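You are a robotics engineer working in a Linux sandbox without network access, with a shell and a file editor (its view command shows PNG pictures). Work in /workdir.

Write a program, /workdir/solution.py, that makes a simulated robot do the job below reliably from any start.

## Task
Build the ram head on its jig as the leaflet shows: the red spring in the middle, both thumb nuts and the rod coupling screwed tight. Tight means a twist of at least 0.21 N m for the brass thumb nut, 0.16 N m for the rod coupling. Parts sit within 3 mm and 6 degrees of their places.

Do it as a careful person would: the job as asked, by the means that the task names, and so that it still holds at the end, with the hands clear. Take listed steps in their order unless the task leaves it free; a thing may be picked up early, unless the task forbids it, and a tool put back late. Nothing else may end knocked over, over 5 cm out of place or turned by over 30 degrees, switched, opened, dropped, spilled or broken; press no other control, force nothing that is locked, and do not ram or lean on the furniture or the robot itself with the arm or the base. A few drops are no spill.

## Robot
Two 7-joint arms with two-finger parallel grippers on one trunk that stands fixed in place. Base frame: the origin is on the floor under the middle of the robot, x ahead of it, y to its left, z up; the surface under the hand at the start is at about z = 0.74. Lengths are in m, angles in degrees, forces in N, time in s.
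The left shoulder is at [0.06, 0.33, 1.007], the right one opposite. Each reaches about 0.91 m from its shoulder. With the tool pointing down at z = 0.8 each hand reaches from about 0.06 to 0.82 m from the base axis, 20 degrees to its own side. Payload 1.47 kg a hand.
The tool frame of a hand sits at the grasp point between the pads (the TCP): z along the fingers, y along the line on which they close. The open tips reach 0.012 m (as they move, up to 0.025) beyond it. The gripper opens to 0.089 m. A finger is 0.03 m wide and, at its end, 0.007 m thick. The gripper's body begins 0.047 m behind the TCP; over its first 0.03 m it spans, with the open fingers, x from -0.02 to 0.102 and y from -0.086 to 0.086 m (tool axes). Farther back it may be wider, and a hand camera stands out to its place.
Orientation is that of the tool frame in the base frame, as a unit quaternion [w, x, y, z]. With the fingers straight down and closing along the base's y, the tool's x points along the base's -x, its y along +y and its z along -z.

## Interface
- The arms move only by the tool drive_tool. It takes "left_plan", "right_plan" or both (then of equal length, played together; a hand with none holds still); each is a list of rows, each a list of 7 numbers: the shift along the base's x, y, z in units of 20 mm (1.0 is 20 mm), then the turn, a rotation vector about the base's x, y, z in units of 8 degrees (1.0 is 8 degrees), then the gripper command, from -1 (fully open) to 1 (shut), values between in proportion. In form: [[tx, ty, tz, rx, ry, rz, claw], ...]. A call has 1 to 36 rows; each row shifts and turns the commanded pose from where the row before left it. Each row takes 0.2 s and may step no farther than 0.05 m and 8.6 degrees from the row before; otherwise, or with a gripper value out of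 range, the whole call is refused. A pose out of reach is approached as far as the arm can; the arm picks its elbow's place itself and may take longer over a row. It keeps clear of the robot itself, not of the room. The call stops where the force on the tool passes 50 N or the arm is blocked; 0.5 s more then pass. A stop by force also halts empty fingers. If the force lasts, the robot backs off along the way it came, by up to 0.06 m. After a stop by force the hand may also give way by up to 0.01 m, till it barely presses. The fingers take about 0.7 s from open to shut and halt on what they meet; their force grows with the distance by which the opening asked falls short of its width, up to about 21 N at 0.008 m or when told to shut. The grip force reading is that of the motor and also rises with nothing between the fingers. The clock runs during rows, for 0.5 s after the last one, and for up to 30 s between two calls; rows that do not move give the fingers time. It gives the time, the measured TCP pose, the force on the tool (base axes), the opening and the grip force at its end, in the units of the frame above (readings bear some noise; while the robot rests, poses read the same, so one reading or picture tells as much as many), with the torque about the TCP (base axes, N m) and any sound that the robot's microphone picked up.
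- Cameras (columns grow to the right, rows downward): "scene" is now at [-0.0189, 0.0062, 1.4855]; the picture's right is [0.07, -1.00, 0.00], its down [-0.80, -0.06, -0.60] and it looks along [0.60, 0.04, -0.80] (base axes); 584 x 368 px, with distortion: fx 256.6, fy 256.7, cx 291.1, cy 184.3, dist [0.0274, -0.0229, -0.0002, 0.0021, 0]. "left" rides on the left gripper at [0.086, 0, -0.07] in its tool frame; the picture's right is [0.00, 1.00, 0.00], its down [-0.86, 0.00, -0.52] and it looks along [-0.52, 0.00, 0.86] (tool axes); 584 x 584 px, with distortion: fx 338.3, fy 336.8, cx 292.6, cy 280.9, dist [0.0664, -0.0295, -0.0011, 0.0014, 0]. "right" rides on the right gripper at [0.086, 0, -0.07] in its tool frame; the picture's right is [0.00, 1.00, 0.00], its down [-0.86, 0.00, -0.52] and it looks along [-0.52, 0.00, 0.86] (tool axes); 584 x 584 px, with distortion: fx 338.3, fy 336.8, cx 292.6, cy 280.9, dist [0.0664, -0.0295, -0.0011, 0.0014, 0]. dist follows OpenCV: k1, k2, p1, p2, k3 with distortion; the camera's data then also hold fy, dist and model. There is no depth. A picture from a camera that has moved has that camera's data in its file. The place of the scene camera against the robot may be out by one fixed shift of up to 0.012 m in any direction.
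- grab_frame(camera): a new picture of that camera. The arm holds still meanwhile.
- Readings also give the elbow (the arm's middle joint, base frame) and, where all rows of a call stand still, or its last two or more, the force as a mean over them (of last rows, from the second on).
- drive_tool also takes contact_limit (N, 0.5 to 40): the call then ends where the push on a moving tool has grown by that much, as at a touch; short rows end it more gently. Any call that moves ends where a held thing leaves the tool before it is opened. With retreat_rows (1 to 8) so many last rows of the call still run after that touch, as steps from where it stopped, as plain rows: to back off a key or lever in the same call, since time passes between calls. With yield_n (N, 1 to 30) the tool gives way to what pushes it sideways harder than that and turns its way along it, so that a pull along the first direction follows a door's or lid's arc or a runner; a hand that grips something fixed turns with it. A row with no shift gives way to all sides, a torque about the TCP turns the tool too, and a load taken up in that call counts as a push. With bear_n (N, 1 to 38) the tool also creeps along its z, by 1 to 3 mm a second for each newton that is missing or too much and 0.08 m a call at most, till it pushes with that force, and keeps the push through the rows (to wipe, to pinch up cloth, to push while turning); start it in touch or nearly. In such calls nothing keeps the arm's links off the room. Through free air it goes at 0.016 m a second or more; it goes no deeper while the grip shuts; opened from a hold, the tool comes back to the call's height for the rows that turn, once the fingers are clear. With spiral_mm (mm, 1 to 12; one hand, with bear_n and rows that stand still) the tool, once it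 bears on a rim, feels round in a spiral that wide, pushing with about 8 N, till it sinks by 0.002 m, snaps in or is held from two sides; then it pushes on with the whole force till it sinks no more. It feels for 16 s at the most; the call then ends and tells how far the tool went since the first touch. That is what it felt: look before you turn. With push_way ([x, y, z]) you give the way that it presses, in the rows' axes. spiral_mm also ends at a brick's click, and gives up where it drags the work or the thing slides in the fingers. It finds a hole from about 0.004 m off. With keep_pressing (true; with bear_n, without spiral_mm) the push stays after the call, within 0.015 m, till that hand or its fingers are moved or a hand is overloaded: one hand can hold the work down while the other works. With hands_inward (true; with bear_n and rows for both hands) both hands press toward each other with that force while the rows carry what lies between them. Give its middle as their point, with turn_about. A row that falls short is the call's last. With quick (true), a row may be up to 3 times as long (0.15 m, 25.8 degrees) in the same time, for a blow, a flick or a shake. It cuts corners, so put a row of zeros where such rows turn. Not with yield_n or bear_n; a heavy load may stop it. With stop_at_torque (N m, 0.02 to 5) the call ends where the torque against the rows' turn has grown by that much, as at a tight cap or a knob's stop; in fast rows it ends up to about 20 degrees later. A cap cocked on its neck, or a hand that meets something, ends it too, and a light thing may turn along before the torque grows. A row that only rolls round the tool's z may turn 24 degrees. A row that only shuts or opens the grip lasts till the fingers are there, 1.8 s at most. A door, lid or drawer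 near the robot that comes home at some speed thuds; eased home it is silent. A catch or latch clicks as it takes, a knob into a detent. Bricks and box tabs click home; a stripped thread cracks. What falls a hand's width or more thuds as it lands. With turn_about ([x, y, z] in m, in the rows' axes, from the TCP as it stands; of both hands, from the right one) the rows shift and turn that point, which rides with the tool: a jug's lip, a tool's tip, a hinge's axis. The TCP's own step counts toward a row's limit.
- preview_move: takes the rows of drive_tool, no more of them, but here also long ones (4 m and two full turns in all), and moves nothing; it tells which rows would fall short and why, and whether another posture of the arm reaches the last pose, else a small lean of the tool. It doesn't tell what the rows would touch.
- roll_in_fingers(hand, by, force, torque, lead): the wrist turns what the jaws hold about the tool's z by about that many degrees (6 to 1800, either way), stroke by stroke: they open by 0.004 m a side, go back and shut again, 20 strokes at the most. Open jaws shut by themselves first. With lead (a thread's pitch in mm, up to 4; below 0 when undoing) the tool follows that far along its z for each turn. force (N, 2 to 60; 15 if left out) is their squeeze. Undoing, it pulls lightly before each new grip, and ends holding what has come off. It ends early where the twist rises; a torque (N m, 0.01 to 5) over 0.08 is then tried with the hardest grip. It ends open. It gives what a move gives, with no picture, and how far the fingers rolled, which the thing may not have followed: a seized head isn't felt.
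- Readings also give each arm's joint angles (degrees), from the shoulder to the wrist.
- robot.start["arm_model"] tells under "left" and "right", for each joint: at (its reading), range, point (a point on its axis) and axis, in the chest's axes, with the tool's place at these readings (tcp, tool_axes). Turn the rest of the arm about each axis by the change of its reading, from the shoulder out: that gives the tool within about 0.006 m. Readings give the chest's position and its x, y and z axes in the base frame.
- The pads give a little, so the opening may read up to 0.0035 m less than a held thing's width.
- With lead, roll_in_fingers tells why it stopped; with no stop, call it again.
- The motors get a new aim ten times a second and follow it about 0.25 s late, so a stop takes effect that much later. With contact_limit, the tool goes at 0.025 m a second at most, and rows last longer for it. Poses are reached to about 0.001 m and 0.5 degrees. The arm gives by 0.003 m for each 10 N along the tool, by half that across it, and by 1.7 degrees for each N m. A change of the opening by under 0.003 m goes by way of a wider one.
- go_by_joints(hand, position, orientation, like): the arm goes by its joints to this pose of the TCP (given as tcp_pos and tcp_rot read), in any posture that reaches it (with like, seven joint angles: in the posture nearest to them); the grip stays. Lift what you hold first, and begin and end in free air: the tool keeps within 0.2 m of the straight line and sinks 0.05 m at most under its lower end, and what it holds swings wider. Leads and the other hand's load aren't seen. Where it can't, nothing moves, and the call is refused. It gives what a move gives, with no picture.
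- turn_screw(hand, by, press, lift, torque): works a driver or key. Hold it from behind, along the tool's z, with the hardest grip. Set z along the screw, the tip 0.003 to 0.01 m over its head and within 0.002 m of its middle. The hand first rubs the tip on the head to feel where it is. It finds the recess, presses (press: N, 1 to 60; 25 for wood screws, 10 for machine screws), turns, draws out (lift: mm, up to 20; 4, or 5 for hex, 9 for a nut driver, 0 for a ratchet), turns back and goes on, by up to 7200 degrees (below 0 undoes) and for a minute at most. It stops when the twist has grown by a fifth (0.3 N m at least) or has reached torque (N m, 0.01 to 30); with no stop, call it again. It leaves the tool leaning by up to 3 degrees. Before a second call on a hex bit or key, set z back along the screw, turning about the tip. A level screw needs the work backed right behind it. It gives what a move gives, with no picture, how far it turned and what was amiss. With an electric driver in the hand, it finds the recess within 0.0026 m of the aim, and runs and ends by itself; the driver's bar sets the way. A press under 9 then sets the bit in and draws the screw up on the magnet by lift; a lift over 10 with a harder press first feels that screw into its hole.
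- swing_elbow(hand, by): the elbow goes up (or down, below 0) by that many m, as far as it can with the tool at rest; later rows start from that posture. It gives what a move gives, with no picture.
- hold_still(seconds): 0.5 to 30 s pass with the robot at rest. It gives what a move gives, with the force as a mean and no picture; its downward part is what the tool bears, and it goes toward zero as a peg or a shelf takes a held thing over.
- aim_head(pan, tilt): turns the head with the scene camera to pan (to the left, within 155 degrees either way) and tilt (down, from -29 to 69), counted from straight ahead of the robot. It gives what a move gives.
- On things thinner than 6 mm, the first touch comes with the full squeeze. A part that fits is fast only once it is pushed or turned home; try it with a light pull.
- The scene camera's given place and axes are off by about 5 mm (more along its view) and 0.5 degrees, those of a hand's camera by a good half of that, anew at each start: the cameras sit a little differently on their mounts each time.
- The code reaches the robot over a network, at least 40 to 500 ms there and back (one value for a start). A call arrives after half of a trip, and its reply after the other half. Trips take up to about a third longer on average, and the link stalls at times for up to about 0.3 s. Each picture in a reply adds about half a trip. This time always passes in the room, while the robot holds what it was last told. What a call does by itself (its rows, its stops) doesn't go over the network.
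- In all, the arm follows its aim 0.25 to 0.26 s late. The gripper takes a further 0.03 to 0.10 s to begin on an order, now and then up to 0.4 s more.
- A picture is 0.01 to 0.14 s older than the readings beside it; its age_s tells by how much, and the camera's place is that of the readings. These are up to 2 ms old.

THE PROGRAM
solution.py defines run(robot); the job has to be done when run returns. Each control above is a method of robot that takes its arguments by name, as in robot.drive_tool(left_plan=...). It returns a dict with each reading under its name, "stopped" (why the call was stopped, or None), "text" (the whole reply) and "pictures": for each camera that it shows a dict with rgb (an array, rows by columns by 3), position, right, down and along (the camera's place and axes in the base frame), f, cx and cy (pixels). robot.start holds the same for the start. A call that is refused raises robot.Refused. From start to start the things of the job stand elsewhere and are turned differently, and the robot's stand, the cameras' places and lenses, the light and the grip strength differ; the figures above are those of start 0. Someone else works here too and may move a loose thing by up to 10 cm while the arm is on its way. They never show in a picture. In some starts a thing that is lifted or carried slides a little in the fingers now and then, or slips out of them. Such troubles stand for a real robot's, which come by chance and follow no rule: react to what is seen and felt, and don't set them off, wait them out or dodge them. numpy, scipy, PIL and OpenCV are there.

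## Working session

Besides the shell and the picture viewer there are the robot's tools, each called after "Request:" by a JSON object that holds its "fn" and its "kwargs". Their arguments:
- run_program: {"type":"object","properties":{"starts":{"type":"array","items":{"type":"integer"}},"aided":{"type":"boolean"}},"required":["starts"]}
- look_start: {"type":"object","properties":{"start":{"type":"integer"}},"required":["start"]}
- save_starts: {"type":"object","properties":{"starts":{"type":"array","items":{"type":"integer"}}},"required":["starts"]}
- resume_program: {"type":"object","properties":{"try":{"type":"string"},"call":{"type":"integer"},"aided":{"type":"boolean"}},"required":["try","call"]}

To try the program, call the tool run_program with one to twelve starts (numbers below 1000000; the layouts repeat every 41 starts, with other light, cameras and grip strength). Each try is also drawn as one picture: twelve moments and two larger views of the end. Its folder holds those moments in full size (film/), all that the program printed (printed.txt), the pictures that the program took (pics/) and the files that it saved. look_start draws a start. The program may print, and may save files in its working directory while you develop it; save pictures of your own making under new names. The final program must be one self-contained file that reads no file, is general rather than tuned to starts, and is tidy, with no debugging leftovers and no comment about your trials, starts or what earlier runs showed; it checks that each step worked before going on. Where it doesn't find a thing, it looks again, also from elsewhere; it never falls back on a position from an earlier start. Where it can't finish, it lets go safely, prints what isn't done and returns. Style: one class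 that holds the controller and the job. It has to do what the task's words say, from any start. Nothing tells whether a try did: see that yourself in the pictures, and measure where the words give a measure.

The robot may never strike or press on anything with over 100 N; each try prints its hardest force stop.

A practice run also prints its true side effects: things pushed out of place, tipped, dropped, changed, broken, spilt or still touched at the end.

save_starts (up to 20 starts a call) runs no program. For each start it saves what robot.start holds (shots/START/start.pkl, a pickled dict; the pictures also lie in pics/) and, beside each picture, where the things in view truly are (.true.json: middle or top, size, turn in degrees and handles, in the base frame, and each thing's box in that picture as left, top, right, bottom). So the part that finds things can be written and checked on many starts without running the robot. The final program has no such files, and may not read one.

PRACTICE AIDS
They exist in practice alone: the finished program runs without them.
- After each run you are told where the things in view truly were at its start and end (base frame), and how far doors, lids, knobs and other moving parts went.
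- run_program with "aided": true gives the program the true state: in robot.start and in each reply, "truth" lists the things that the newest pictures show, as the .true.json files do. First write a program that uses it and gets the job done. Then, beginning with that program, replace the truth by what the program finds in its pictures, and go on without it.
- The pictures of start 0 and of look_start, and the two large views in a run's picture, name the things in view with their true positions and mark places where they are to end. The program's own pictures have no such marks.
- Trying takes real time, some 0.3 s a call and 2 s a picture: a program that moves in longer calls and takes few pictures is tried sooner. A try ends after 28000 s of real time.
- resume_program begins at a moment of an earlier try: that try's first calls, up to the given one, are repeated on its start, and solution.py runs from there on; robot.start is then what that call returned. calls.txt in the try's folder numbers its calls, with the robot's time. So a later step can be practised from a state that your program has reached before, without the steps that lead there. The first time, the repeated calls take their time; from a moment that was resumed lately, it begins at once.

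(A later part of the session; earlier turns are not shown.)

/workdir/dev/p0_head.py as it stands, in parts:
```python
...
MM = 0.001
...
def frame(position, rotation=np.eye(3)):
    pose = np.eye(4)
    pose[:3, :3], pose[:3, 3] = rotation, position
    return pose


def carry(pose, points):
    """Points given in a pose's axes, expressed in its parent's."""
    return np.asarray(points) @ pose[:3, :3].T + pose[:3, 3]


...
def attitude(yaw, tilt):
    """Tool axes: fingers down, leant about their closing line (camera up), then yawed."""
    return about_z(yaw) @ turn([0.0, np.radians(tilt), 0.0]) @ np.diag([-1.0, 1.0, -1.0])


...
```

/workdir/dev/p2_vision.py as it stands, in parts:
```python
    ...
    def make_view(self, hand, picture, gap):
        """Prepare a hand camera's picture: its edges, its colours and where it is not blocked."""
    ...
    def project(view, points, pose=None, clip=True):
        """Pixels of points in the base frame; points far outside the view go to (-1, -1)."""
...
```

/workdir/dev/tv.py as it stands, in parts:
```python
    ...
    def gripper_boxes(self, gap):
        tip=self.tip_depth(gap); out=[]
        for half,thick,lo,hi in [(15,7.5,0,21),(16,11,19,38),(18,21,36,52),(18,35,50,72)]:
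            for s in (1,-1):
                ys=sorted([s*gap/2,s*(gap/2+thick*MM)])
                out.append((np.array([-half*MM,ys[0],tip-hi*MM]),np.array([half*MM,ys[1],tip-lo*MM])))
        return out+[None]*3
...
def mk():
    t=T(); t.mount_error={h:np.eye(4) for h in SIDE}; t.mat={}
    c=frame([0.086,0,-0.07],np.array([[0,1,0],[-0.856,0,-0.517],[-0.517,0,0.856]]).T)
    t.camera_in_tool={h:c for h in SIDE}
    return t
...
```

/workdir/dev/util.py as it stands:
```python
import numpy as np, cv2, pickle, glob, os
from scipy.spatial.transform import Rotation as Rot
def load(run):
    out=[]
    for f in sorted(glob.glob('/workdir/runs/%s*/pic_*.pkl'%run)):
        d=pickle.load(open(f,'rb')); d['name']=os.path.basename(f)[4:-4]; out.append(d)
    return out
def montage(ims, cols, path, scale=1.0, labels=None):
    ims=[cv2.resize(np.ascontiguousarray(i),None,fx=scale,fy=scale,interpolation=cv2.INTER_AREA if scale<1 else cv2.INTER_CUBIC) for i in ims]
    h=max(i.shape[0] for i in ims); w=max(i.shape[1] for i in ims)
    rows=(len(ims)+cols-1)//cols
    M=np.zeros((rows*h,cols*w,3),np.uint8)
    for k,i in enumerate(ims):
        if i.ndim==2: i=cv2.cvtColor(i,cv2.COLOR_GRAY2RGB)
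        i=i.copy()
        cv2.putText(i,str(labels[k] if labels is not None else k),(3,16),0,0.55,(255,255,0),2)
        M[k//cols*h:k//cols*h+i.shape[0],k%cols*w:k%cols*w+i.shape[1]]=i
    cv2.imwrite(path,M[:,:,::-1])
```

View /workdir/pics/m.png

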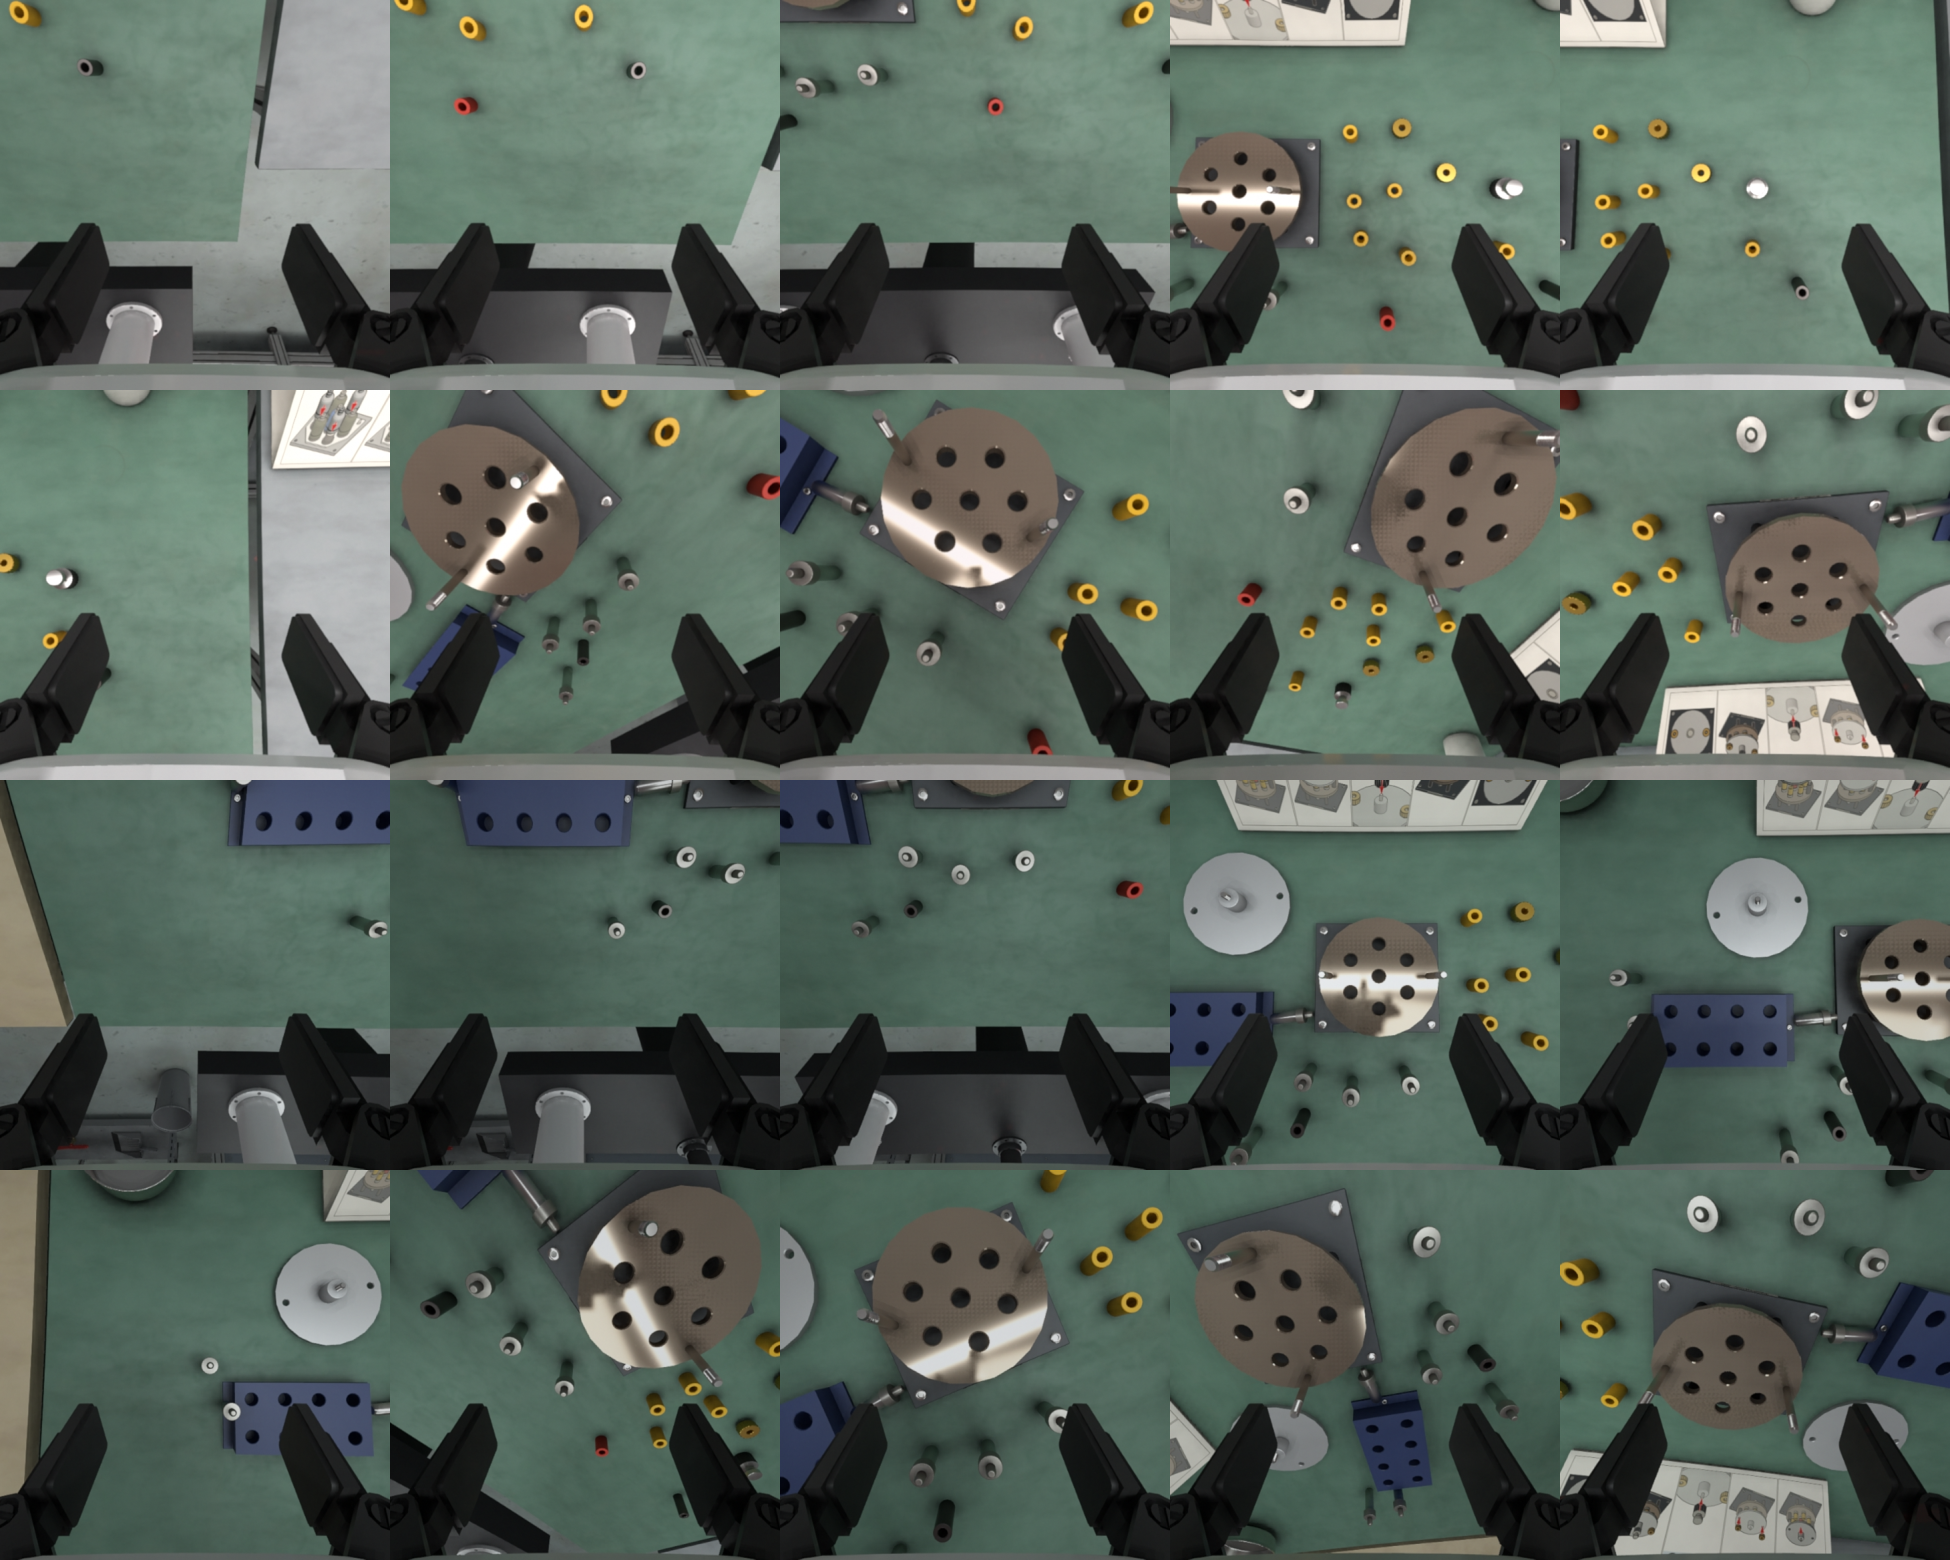

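```bash
cd /workdir && cat runs/006_start2/printed.txt | cut -c1-200 | head -40; python3 -c "
import pickle,numpy as np
s=pickle.load(open('shots/0/start.pkl','rb'))
print(s.keys()); 
import pprint; pprint.pprint(s['arm_model'])
for i in range(20):
    s=pickle.load(open('shots/%d/start.pkl'%i,'rb'))
    print(i,s['left_tcp_pos'],s['left_joint angles'],s['right_tcp_pos'],s['right_joint angles'],s['chest position'])
"; cat dev/ex3.py
```

```text
left [0.33 0.45 1.05] 90 0 err [-0.4 -0.3 -0.6] [41.1, -55.4, -40.6, 132.8, -32.3, 94.2, -77.5] 3.1
right [ 0.4  -0.35  1.05] -90 0 err [-0.1  0.3  0.2] [27.7, -30.3, -24.3, 128.6, -11.9, 79.7, -81.3] 6.2
right [ 0.5   -0.47   1.003] -180 5 err [0.2 0.3 0.2] [10.9, -6.9, -27.9, 118.7, -2.1, 62.9, -16.1] 9.3
right [ 0.5   -0.28   1.003] -180 5 err [-0.   1.8 -0.9] [19.5, -10.3, -11.7, 123.2, -3.3, 61.8, 9.1] 11.6
right [ 0.5   -0.09   1.003] -180 5 err [-1.3 -1.5  1.1] [28.3, 1.1, 1.3, 110.7, -3.0, 63.9, 31.1] 13.8
right [ 0.67  -0.09   0.973] -180 35 err [ 1.5 -0.1 -0.2] [31.5, 17.4, -9.0, 106.7, -23.8, 25.7, 42.3] 15.7
right [ 0.67  -0.28   0.973] -180 35 err [-0.   0.2  0.4] [12.6, 8.3, -8.0, 121.0, -7.1, 15.8, 11.5] 18.0
right [ 0.67  -0.47   0.973] -180 35 err [ 0.3 -0.1  0.4] [-10.1, 11.1, -3.4, 116.1, 24.1, 19.9, -33.3] 20.3
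right [0.64  0.027 0.922] -229 0 err [-0.4  0.6 -0.3] [33.0, 48.0, -2.6, 54.0, 1.9, 77.9, 79.3] 24.0
right [0.628 0.015 0.888] -149 30 err [ 0.  -0.8  0.4] [19.6, 26.5, 11.8, 107.8, -14.0, 16.6, 10.0] 27.4
right [0.644 0.02  0.922] -69 0 err [ 0.2 -0.4 -0.2] [16.7, 51.4, 29.5, 52.8, -23.2, 80.7, -71.1] 30.7
right [0.659 0.028 0.912] -4 0 err [ 0.6  0.1 -0.3] [17.9, 60.1, 36.2, 40.2, -30.5, 85.9, -135.7] 33.5
right [ 0.33 -0.45  1.05] -90 0 err [-1.  -0.8  0.6] [-40.8, -37.2, 12.1, 135.0, 7.4, 81.9, -122.2] 37.6
left [0.4  0.35 1.05] 90 0 err [ 1.4 -0.9  1.1] [53.2, -38.9, -41.0, 127.2, -24.8, 84.9, -68.5] 39.1
left [0.5   0.47  1.003] 180 5 err [-0.6  1.1 -0.6] [38.5, -11.0, -53.3, 119.2, -8.7, 62.8, -10.8] 42.1
left [0.5   0.28  1.003] 180 5 err [ 0.2 -0.6 -0.1] [46.4, -12.7, -36.6, 122.9, -9.6, 62.6, 13.9] 44.3
left [0.5   0.09  1.003] 180 5 err [-1.  -0.2 -0.7] [53.4, 1.4, -24.0, 110.8, -2.1, 63.4, 30.2] 46.6
left [0.67  0.09  0.973] 180 35 err [-0.2 -0.3  0.1] [53.1, 19.6, -32.2, 107.8, -9.4, 23.8, 33.1] 48.6
left [0.67  0.28  0.973] 180 35 err [1.1 0.  0.7] [32.6, 9.5, -28.0, 121.0, 3.0, 15.4, 3.8] 50.9
left [0.67  0.47  0.973] 180 35 err [-0.4  1.7  0.3] [7.0, 12.1, -21.4, 115.2, 32.0, 22.2, -39.0] 53.2
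left [0.635 0.084 0.922] 237 0 err [-0.6 -1.2  0.8] [42.5, 35.7, -27.1, 78.4, 16.3, 70.0, 71.3] 56.3
left [0.622 0.093 0.888] 157 30 err [ 0.4  1.5 -0.2] [31.2, 17.5, -8.1, 121.4, 9.3, 11.4, -7.5] 59.6
left [0.638 0.091 0.922] 77 0 err [ 0.4 -1.7  0.5] [16.6, 33.4, 8.3, 78.5, -5.0, 68.6, -77.4] 62.9
left [0.654 0.085 0.912] 12 0 err [-0.2  0.4 -1. ] [10.5, 38.5, 17.7, 73.5, -11.5, 69.8, -139.4] 65.7
left [0.33 0.45 1.05] 90 0 err [1.3 0.3 0.8] [-18.0, -35.9, -4.4, 134.8, -2.5, 81.2, -111.0] 69.4
dict_keys(['stopped', 'text', 't', 'left_tcp_pos', 'left_tcp_rot', 'left_force', 'left_wrist_torque', 'left_finger_gap', 'left_finger_force', 'left_joint angles', 'left_elbow', 'right_tcp_pos', 'right_tcp_rot', 'right_force', 'right_wrist_torque', 'right_finger_gap', 'right_finger_force', 'right_joint angles', 'right_elbow', 'chest position', 'chest axes', 'head pan, tilt', 'pictures', 'arm_model'])
{'left': {'at': [73.36, -41.1, -39.69, 119.71, -24.92, 93.76, -140.35],
          'axis': [[0.0, 0.0, -1.0],
                   [0.9581, 0.2863, 0.0],
                   [0.1882, -0.6299, -0.7535],
                   [0.5996, 0.6814, -0.4198],
                   [-0.7689, 0.636, -0.0659],
                   [0.6373, 0.7706, 0.0007],
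                   [-0.0007, -0.0003, 1.0]],
          'point': [[0.06, 0.33, 0.0],
                    [0.06, 0.33, 0.0],
                    [0.0049, 0.5146, 0.2208],
                    [0.0457, 0.495, 0.2473],
                    [0.3263, 0.3053, 0.3401],
                    [0.3263, 0.3053, 0.3401],
                    [0.3849, 0.2568, 0.2431]],
          'range': [[-175.0, 175.0],
                    [-116.0, 118.0],
                    [-175.0, 175.0],
                    [-3.0, 181.0],
                    [-175.0, 175.0],
                    [-95.0, 178.0],
                    [-175.0, 175.0]],
          'slides': [False, False, False, False, False, False, False],
          'tcp': [0.385, 0.2569, 0.0933],
          'tool_axes': [[-1.0, -0.0009, -0.0007],
                        [-0.0009, 1.0, 0.0003],
                        [0.0007, 0.0003, -1.0]]},
 'right': {'at': [35.71, -8.65, 4.54, 106.03, 0.69, 82.59, -139.91],
           'axis': [[0.0, 0.0, 1.0],
                    [-0.5837, 0.812, 0.0],
                    [-0.1221, -0.0878, 0.9886],
                    [-0.6454, 0.7638, -0.0119],
                    [0.7584, 0.6389, -0.1289],
                    [-0.6443, 0.7648, 0.0],
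                    [0.0, 0.0001, -1.0]],
           'point': [[0.06, -0.33, 0.0],
                     [0.06, -0.33, 0.0],
                     [0.0242, -0.3557, 0.2897],
                     [0.0638, -0.3221, 0.2975],
                     [0.3306, -0.0962, 0.3303],
                     [0.3306, -0.0962, 0.3303],
                     [0.3887, -0.0472, 0.2333]],
           'range': [[-175.0, 175.0],
                     [-116.0, 118.0],
                     [-175.0, 175.0],
                     [-3.0, 181.0],
                     [-175.0, 175.0],
                     [-95.0, 178.0],
                     [-175.0, 175.0]],
           'slides': [False, False, False, False, False, False, False],
           'tcp': [0.3887, -0.0472, 0.0835],
           'tool_axes': [[-1.0, -0.0004, 0.0],
                         [-0.0004, 1.0, 0.0001],
                         [0.0, 0.0001, -1.0]]}}
0 [0.385, 0.2569, 1.1004] [73.4, -41.1, -39.7, 119.7, -24.9, 93.8, -140.4] [0.3887, -0.047, 1.0905] [35.7, -8.6, 4.5, 106.0, 0.7, 82.6, -139.9] [0.0, 0.0002, 1.007]
1 [0.4489, 0.212, 1.0326] [73.0, -22.2, -47.8, 120.2, -16.8, 75.8, -148.4] [0.4264, -0.1802, 1.0629] [83.1, -27.3, -48.5, 117.1, -20.4, 82.3, -139.2] [-0.0001, 0.0, 1.0071]
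2 [0.3864, 0.2546, 1.1071] [83.8, -46.1, -43.4, 117.4, -30.1, 98.3, -134.2] [0.3713, -0.1242, 1.1317] [58.2, -20.3, -19.3, 108.9, -6.6, 90.4, -140.0] [0.0001, 0.0, 1.007]
3 [0.3887, 0.2513, 1.0478] [80.7, -47.0, -46.1, 127.6, -32.0, 89.2, -134.1] [0.3743, -0.1151, 1.1097] [55.1, -19.3, -16.7, 112.0, -5.4, 86.5, -140.4] [0.0, -0.0, 1.0072]
4 [0.3619, 0.1491, 1.0917] [61.4, -26.9, -23.1, 119.8, -10.3, 85.4, -138.6] [0.4169, -0.201, 1.0407] [80.9, -32.2, -48.0, 123.1, -23.8, 80.5, -138.2] [0.0001, 0.0001, 1.007]
5 [0.3957, 0.2398, 1.09] [53.0, -29.6, -28.2, 120.6, -13.5, 86.2, -151.1] [0.3904, -0.0313, 1.0921] [38.2, -6.3, 3.6, 103.3, 0.4, 83.0, -138.2] [0.0, -0.0002, 1.0069]
6 [0.3945, 0.2423, 1.1001] [84.0, -43.3, -44.6, 117.4, -29.0, 95.6, -134.8] [0.3826, -0.0829, 1.1132] [43.1, -13.4, -4.9, 106.9, -1.1, 86.4, -141.5] [0.0001, -0.0001, 1.0068]
7 [0.3566, 0.1619, 1.1173] [60.8, -28.4, -22.5, 116.5, -10.5, 90.0, -139.2] [0.4298, -0.1719, 1.0637] [84.1, -25.6, -49.3, 115.9, -19.3, 81.9, -139.4] [-0.0, 0.0, 1.0069]
8 [0.43, 0.1717, 1.0761] [39.2, -15.3, -13.8, 114.4, -3.7, 80.5, -153.5] [0.3504, -0.1752, 1.1178] [63.7, -31.7, -24.7, 118.0, -12.7, 91.3, -137.9] [-0.0001, -0.0001, 1.0069]
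9 [0.4225, 0.3267, 1.0445] [53.4, -32.3, -41.2, 125.5, -20.9, 80.6, -159.5] [0.3741, -0.1155, 1.1057] [55.0, -19.4, -16.7, 112.8, -5.5, 85.9, -140.4] [0.0001, -0.0001, 1.0069]
10 [0.4232, 0.1872, 1.0433] [39.0, -17.9, -15.1, 122.0, -4.8, 75.4, -154.2] [0.4252, -0.1832, 1.0606] [82.8, -28.0, -48.4, 117.8, -20.8, 82.2, -139.1] [0.0, -0.0002, 1.007]
11 [0.4428, 0.1343, 1.0613] [53.5, -10.6, -23.9, 111.8, -4.4, 78.0, -149.2] [0.4186, -0.1974, 1.03] [80.3, -31.0, -48.3, 124.4, -23.1, 78.4, -138.8] [-0.0001, -0.0001, 1.0071]
12 [0.3797, 0.0957, 1.0686] [38.5, -16.1, -2.0, 116.8, -0.5, 79.3, -143.3] [0.3536, -0.1683, 1.0931] [63.2, -31.2, -24.9, 121.9, -12.6, 87.0, -137.8] [-0.0, -0.0001, 1.0071]
13 [0.3496, 0.1764, 1.0965] [61.3, -32.3, -23.7, 122.3, -12.4, 87.9, -138.6] [0.421, -0.192, 1.0775] [81.6, -29.3, -46.7, 116.1, -21.0, 85.3, -139.4] [-0.0001, -0.0, 1.0071]
14 [0.3689, 0.1312, 1.0982] [60.9, -23.2, -22.0, 116.2, -8.5, 85.5, -138.8] [0.4134, -0.208, 1.0471] [79.8, -33.5, -46.9, 123.0, -24.1, 82.0, -138.4] [-0.0002, 0.0, 1.007]
15 [0.3804, 0.3137, 1.0603] [65.2, -47.2, -41.4, 128.2, -29.1, 90.7, -146.0] [0.3901, -0.0359, 1.0721] [38.7, -7.3, 2.8, 107.6, 0.4, 79.7, -138.6] [-0.0, -0.0, 1.0069]
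16 [0.4067, 0.3461, 1.0583] [-59.5, -37.9, 41.4, 125.4, 24.0, 85.3, 153.3] [0.4621, -0.0227, 1.0874] [27.3, 5.8, 10.8, 90.4, -1.1, 83.9, -141.8] [0.0, -0.0001, 1.0069]
17 [0.433, 0.1633, 1.0609] [59.2, -16.2, -30.4, 115.7, -8.3, 78.5, -148.5] [0.3785, -0.0996, 1.0888] [47.6, -16.7, -9.9, 113.8, -2.9, 82.7, -141.5] [-0.0001, 0.0, 1.0069]
18 [0.3683, 0.2802, 1.0956] [65.2, -43.5, -35.7, 123.4, -23.7, 93.9, -143.9] [0.3772, -0.1052, 1.1096] [52.8, -17.4, -14.4, 110.7, -4.3, 86.2, -140.6] [0.0001, -0.0, 1.0069]
19 [0.4169, 0.201, 1.0408] [38.4, -20.2, -15.7, 124.2, -5.5, 75.4, -155.0] [0.3644, -0.1431, 1.0871] [59.2, -25.5, -21.4, 119.9, -9.1, 84.2, -139.4] [0.0, 0.0, 1.007]
def run(robot):
    b = B(robot)
    h = 'left'
    def st(tag, p=None):
        r = b.last
        print(tag, 't', r['t'], r[h+'_tcp_pos'], r[h+'_tcp_rot'], 'F', r[h+'_force'], 'gap', r[h+'_finger_gap'], r[h+'_finger_force'], r['stopped'])
    def z(n=1, g=None):
        if g is not None: b.grip[h] = g
        return b.drive(h, [[0,0,0,0,0,0,b.grip[h]]]*n)
    R = Rz(90) @ DOWN
    P = np.array([0.4498, 0.3897, 0.87])
    b.move(h, P, R); st('a')
    for i in range(3): z(); st('zero')
    b.last = robot.hold_still(seconds=1); st('hold')
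    for i in range(3):
        b.move(h, P, R); st('corr')
    for i in range(4):
        b.drive(h, [[0.025,0,0,0,0,0,-1]]); st('+0.5mm')
    for i in range(4):
        b.drive(h, [[-0.025,0,0,0,0,0,-1]]); st('-0.5mm')
    for g in (-0.5, 0, 0.5, 1, 0.2):
        z(1, g); st('g %.1f' % g)
    r = robot.preview_move(left_plan=[[25,0,0,0,0,0,0.2],[0,0,1,0,0,0,0.2]]); print(r)
    r = robot.preview_move(left_plan=[[5,0,0,0,0,20,0.2],[0,0,1,0,0,20,0.2]]); print(r)
    r = robot.preview_move(left_plan=[[5,0,0,0,0,2,0.2]]); print(r)
    b.move(h, [P[0], P[1], 0.84], R); b.snap(h)
    b.move(h, [P[0], P[1], 0.7995], R, contact_limit=5); st('down'); b.snap(h)
    z(1, 1); st('shut'); b.snap(h)
    b.move(h, [P[0], P[1], 0.95], R); st('up'); b.snap(h)
    b.move(h, [0.5, 0.05, 0.95], Rz(0) @ DOWN)
    b.move('right', [0.5, -0.12, 1.0], Rz(90) @ Ry(-40) @ DOWN @ Rz(180) if False else Rz(-90) @ Ry(70) @ DOWN); b.snap('right')
    b.move(h, [0.5, 0.05, 0.95], Rz(90) @ DOWN); b.snap('right')
    b.move('right', [0.4, -0.3, 1.0], Rz(-90) @ DOWN)
    T = np.array([0.6097, -0.0296, 0.862])
    b.move(h, T + [0, 0, 0.06], R); b.move(h, T, R); b.move(h, T, R); st('above'); b.snap(h)
    r = b.move(h, T + [0, 0, -0.06], R, contact_limit=4); st('in'); print(r['text']); b.snap(h)
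    z(1, 0.3); st('open')
    b.move(h, T + [0, 0, 0.02], R); b.snap(h)
```

```bash
cd /workdir && python3 -c "
import sys; sys.path.insert(0,'dev')
from util import *
D=load('005_start0')
montage([d['pic']['rgb'] for d in D],3,'pics/m.png',labels=[d['name'] for d in D])
"
```

```text
(no output)
```

View /workdir/pics/m.png

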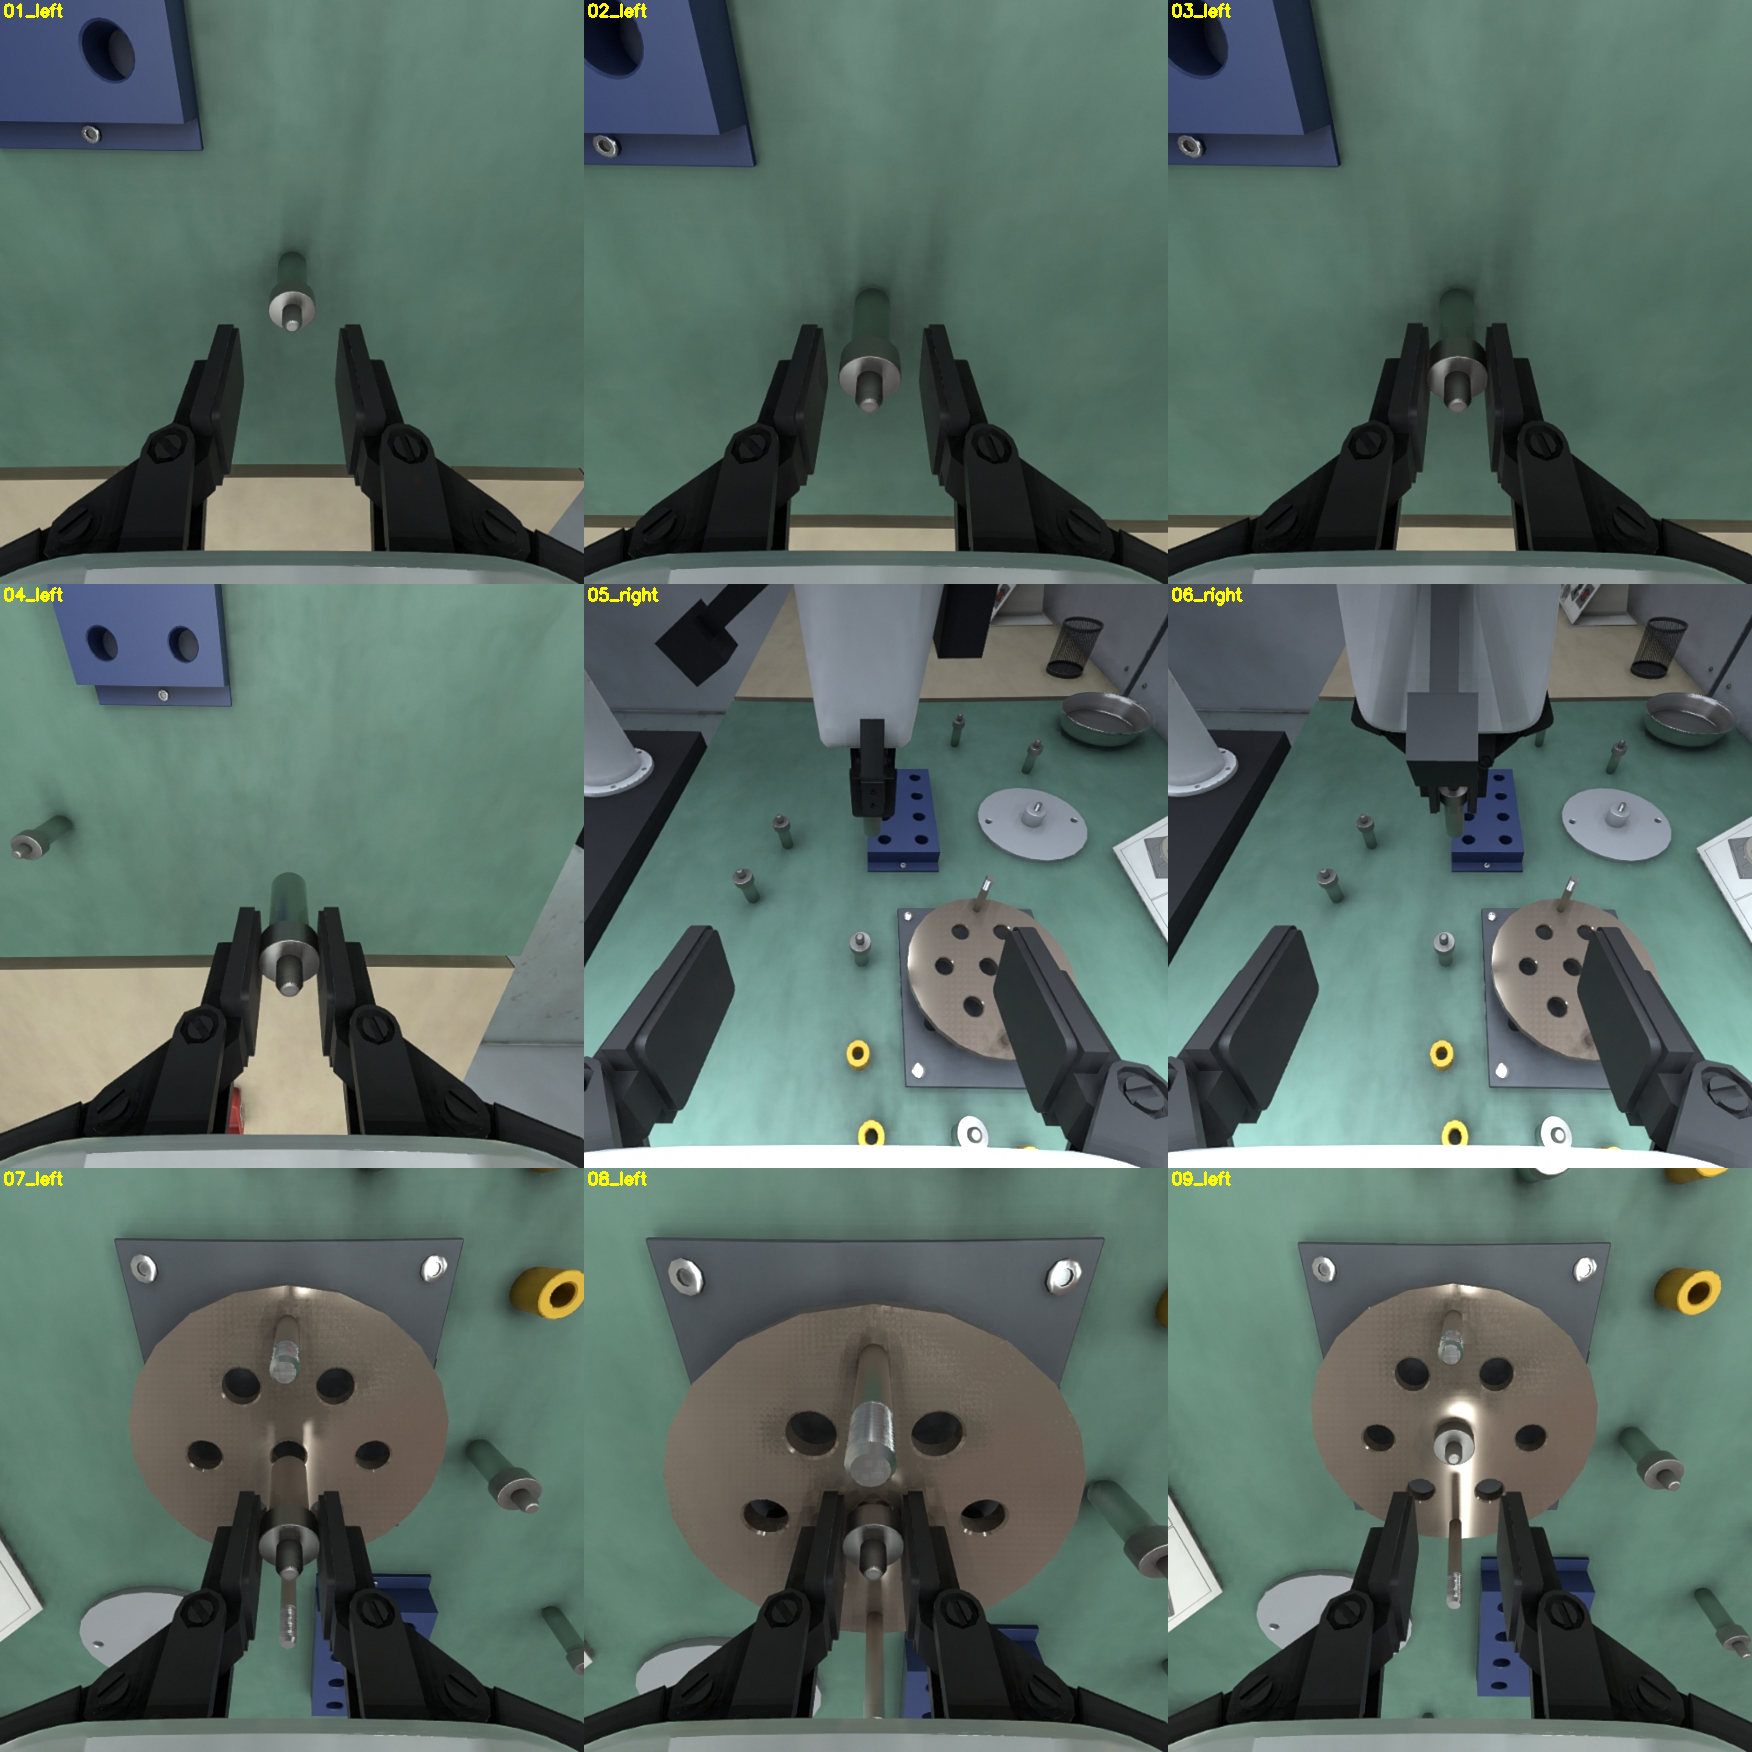

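```bash
cd /workdir && cat > dev/ov.py <<'EOF'
import sys; sys.path.insert(0,'/workdir/dev')
from tv import *
t=mk(); D=load('005_start0')
ims=[]
for k,yaw in ((4,0),(5,90)):
    v=t.make_view('right',D[k]['pic'],0.089)
    tool=frame([0.5,0.05,0.95],attitude(yaw,0))
    im=cv2.resize(D[k]['pic']['rgb'],None,fx=2,fy=2,interpolation=cv2.INTER_CUBIC)
    im=np.clip((im/255.)**0.6*255,0,255).astype(np.uint8)
    boxes=t.gripper_boxes(0.0217)[:-3]+[(np.array(a)*MM,np.array(b)*MM) for a,b in [((-22,-60,-80),(22,60,-47)),((-40,-55,-150),(40,55,-80)),((70,-16,-105),(116,16,-60))]]
    for lo,hi in boxes:
        c=np.array(list(itertools.product(*zip(lo,hi))))
        p=(t.project(v,carry(tool,c),clip=False)*2+0.5).astype(int)
        for i in range(8):
            for j in range(i):
                if bin(i^j).count('1')==1: cv2.line(im,tuple(map(int,p[i])),tuple(map(int,p[j])),(255,0,0),1)
    ims.append(im[:560,100:850])
montage(ims,2,'/workdir/pics/m.png',1.2)
EOF
python3 dev/ov.py
```

```text
(no output)
```

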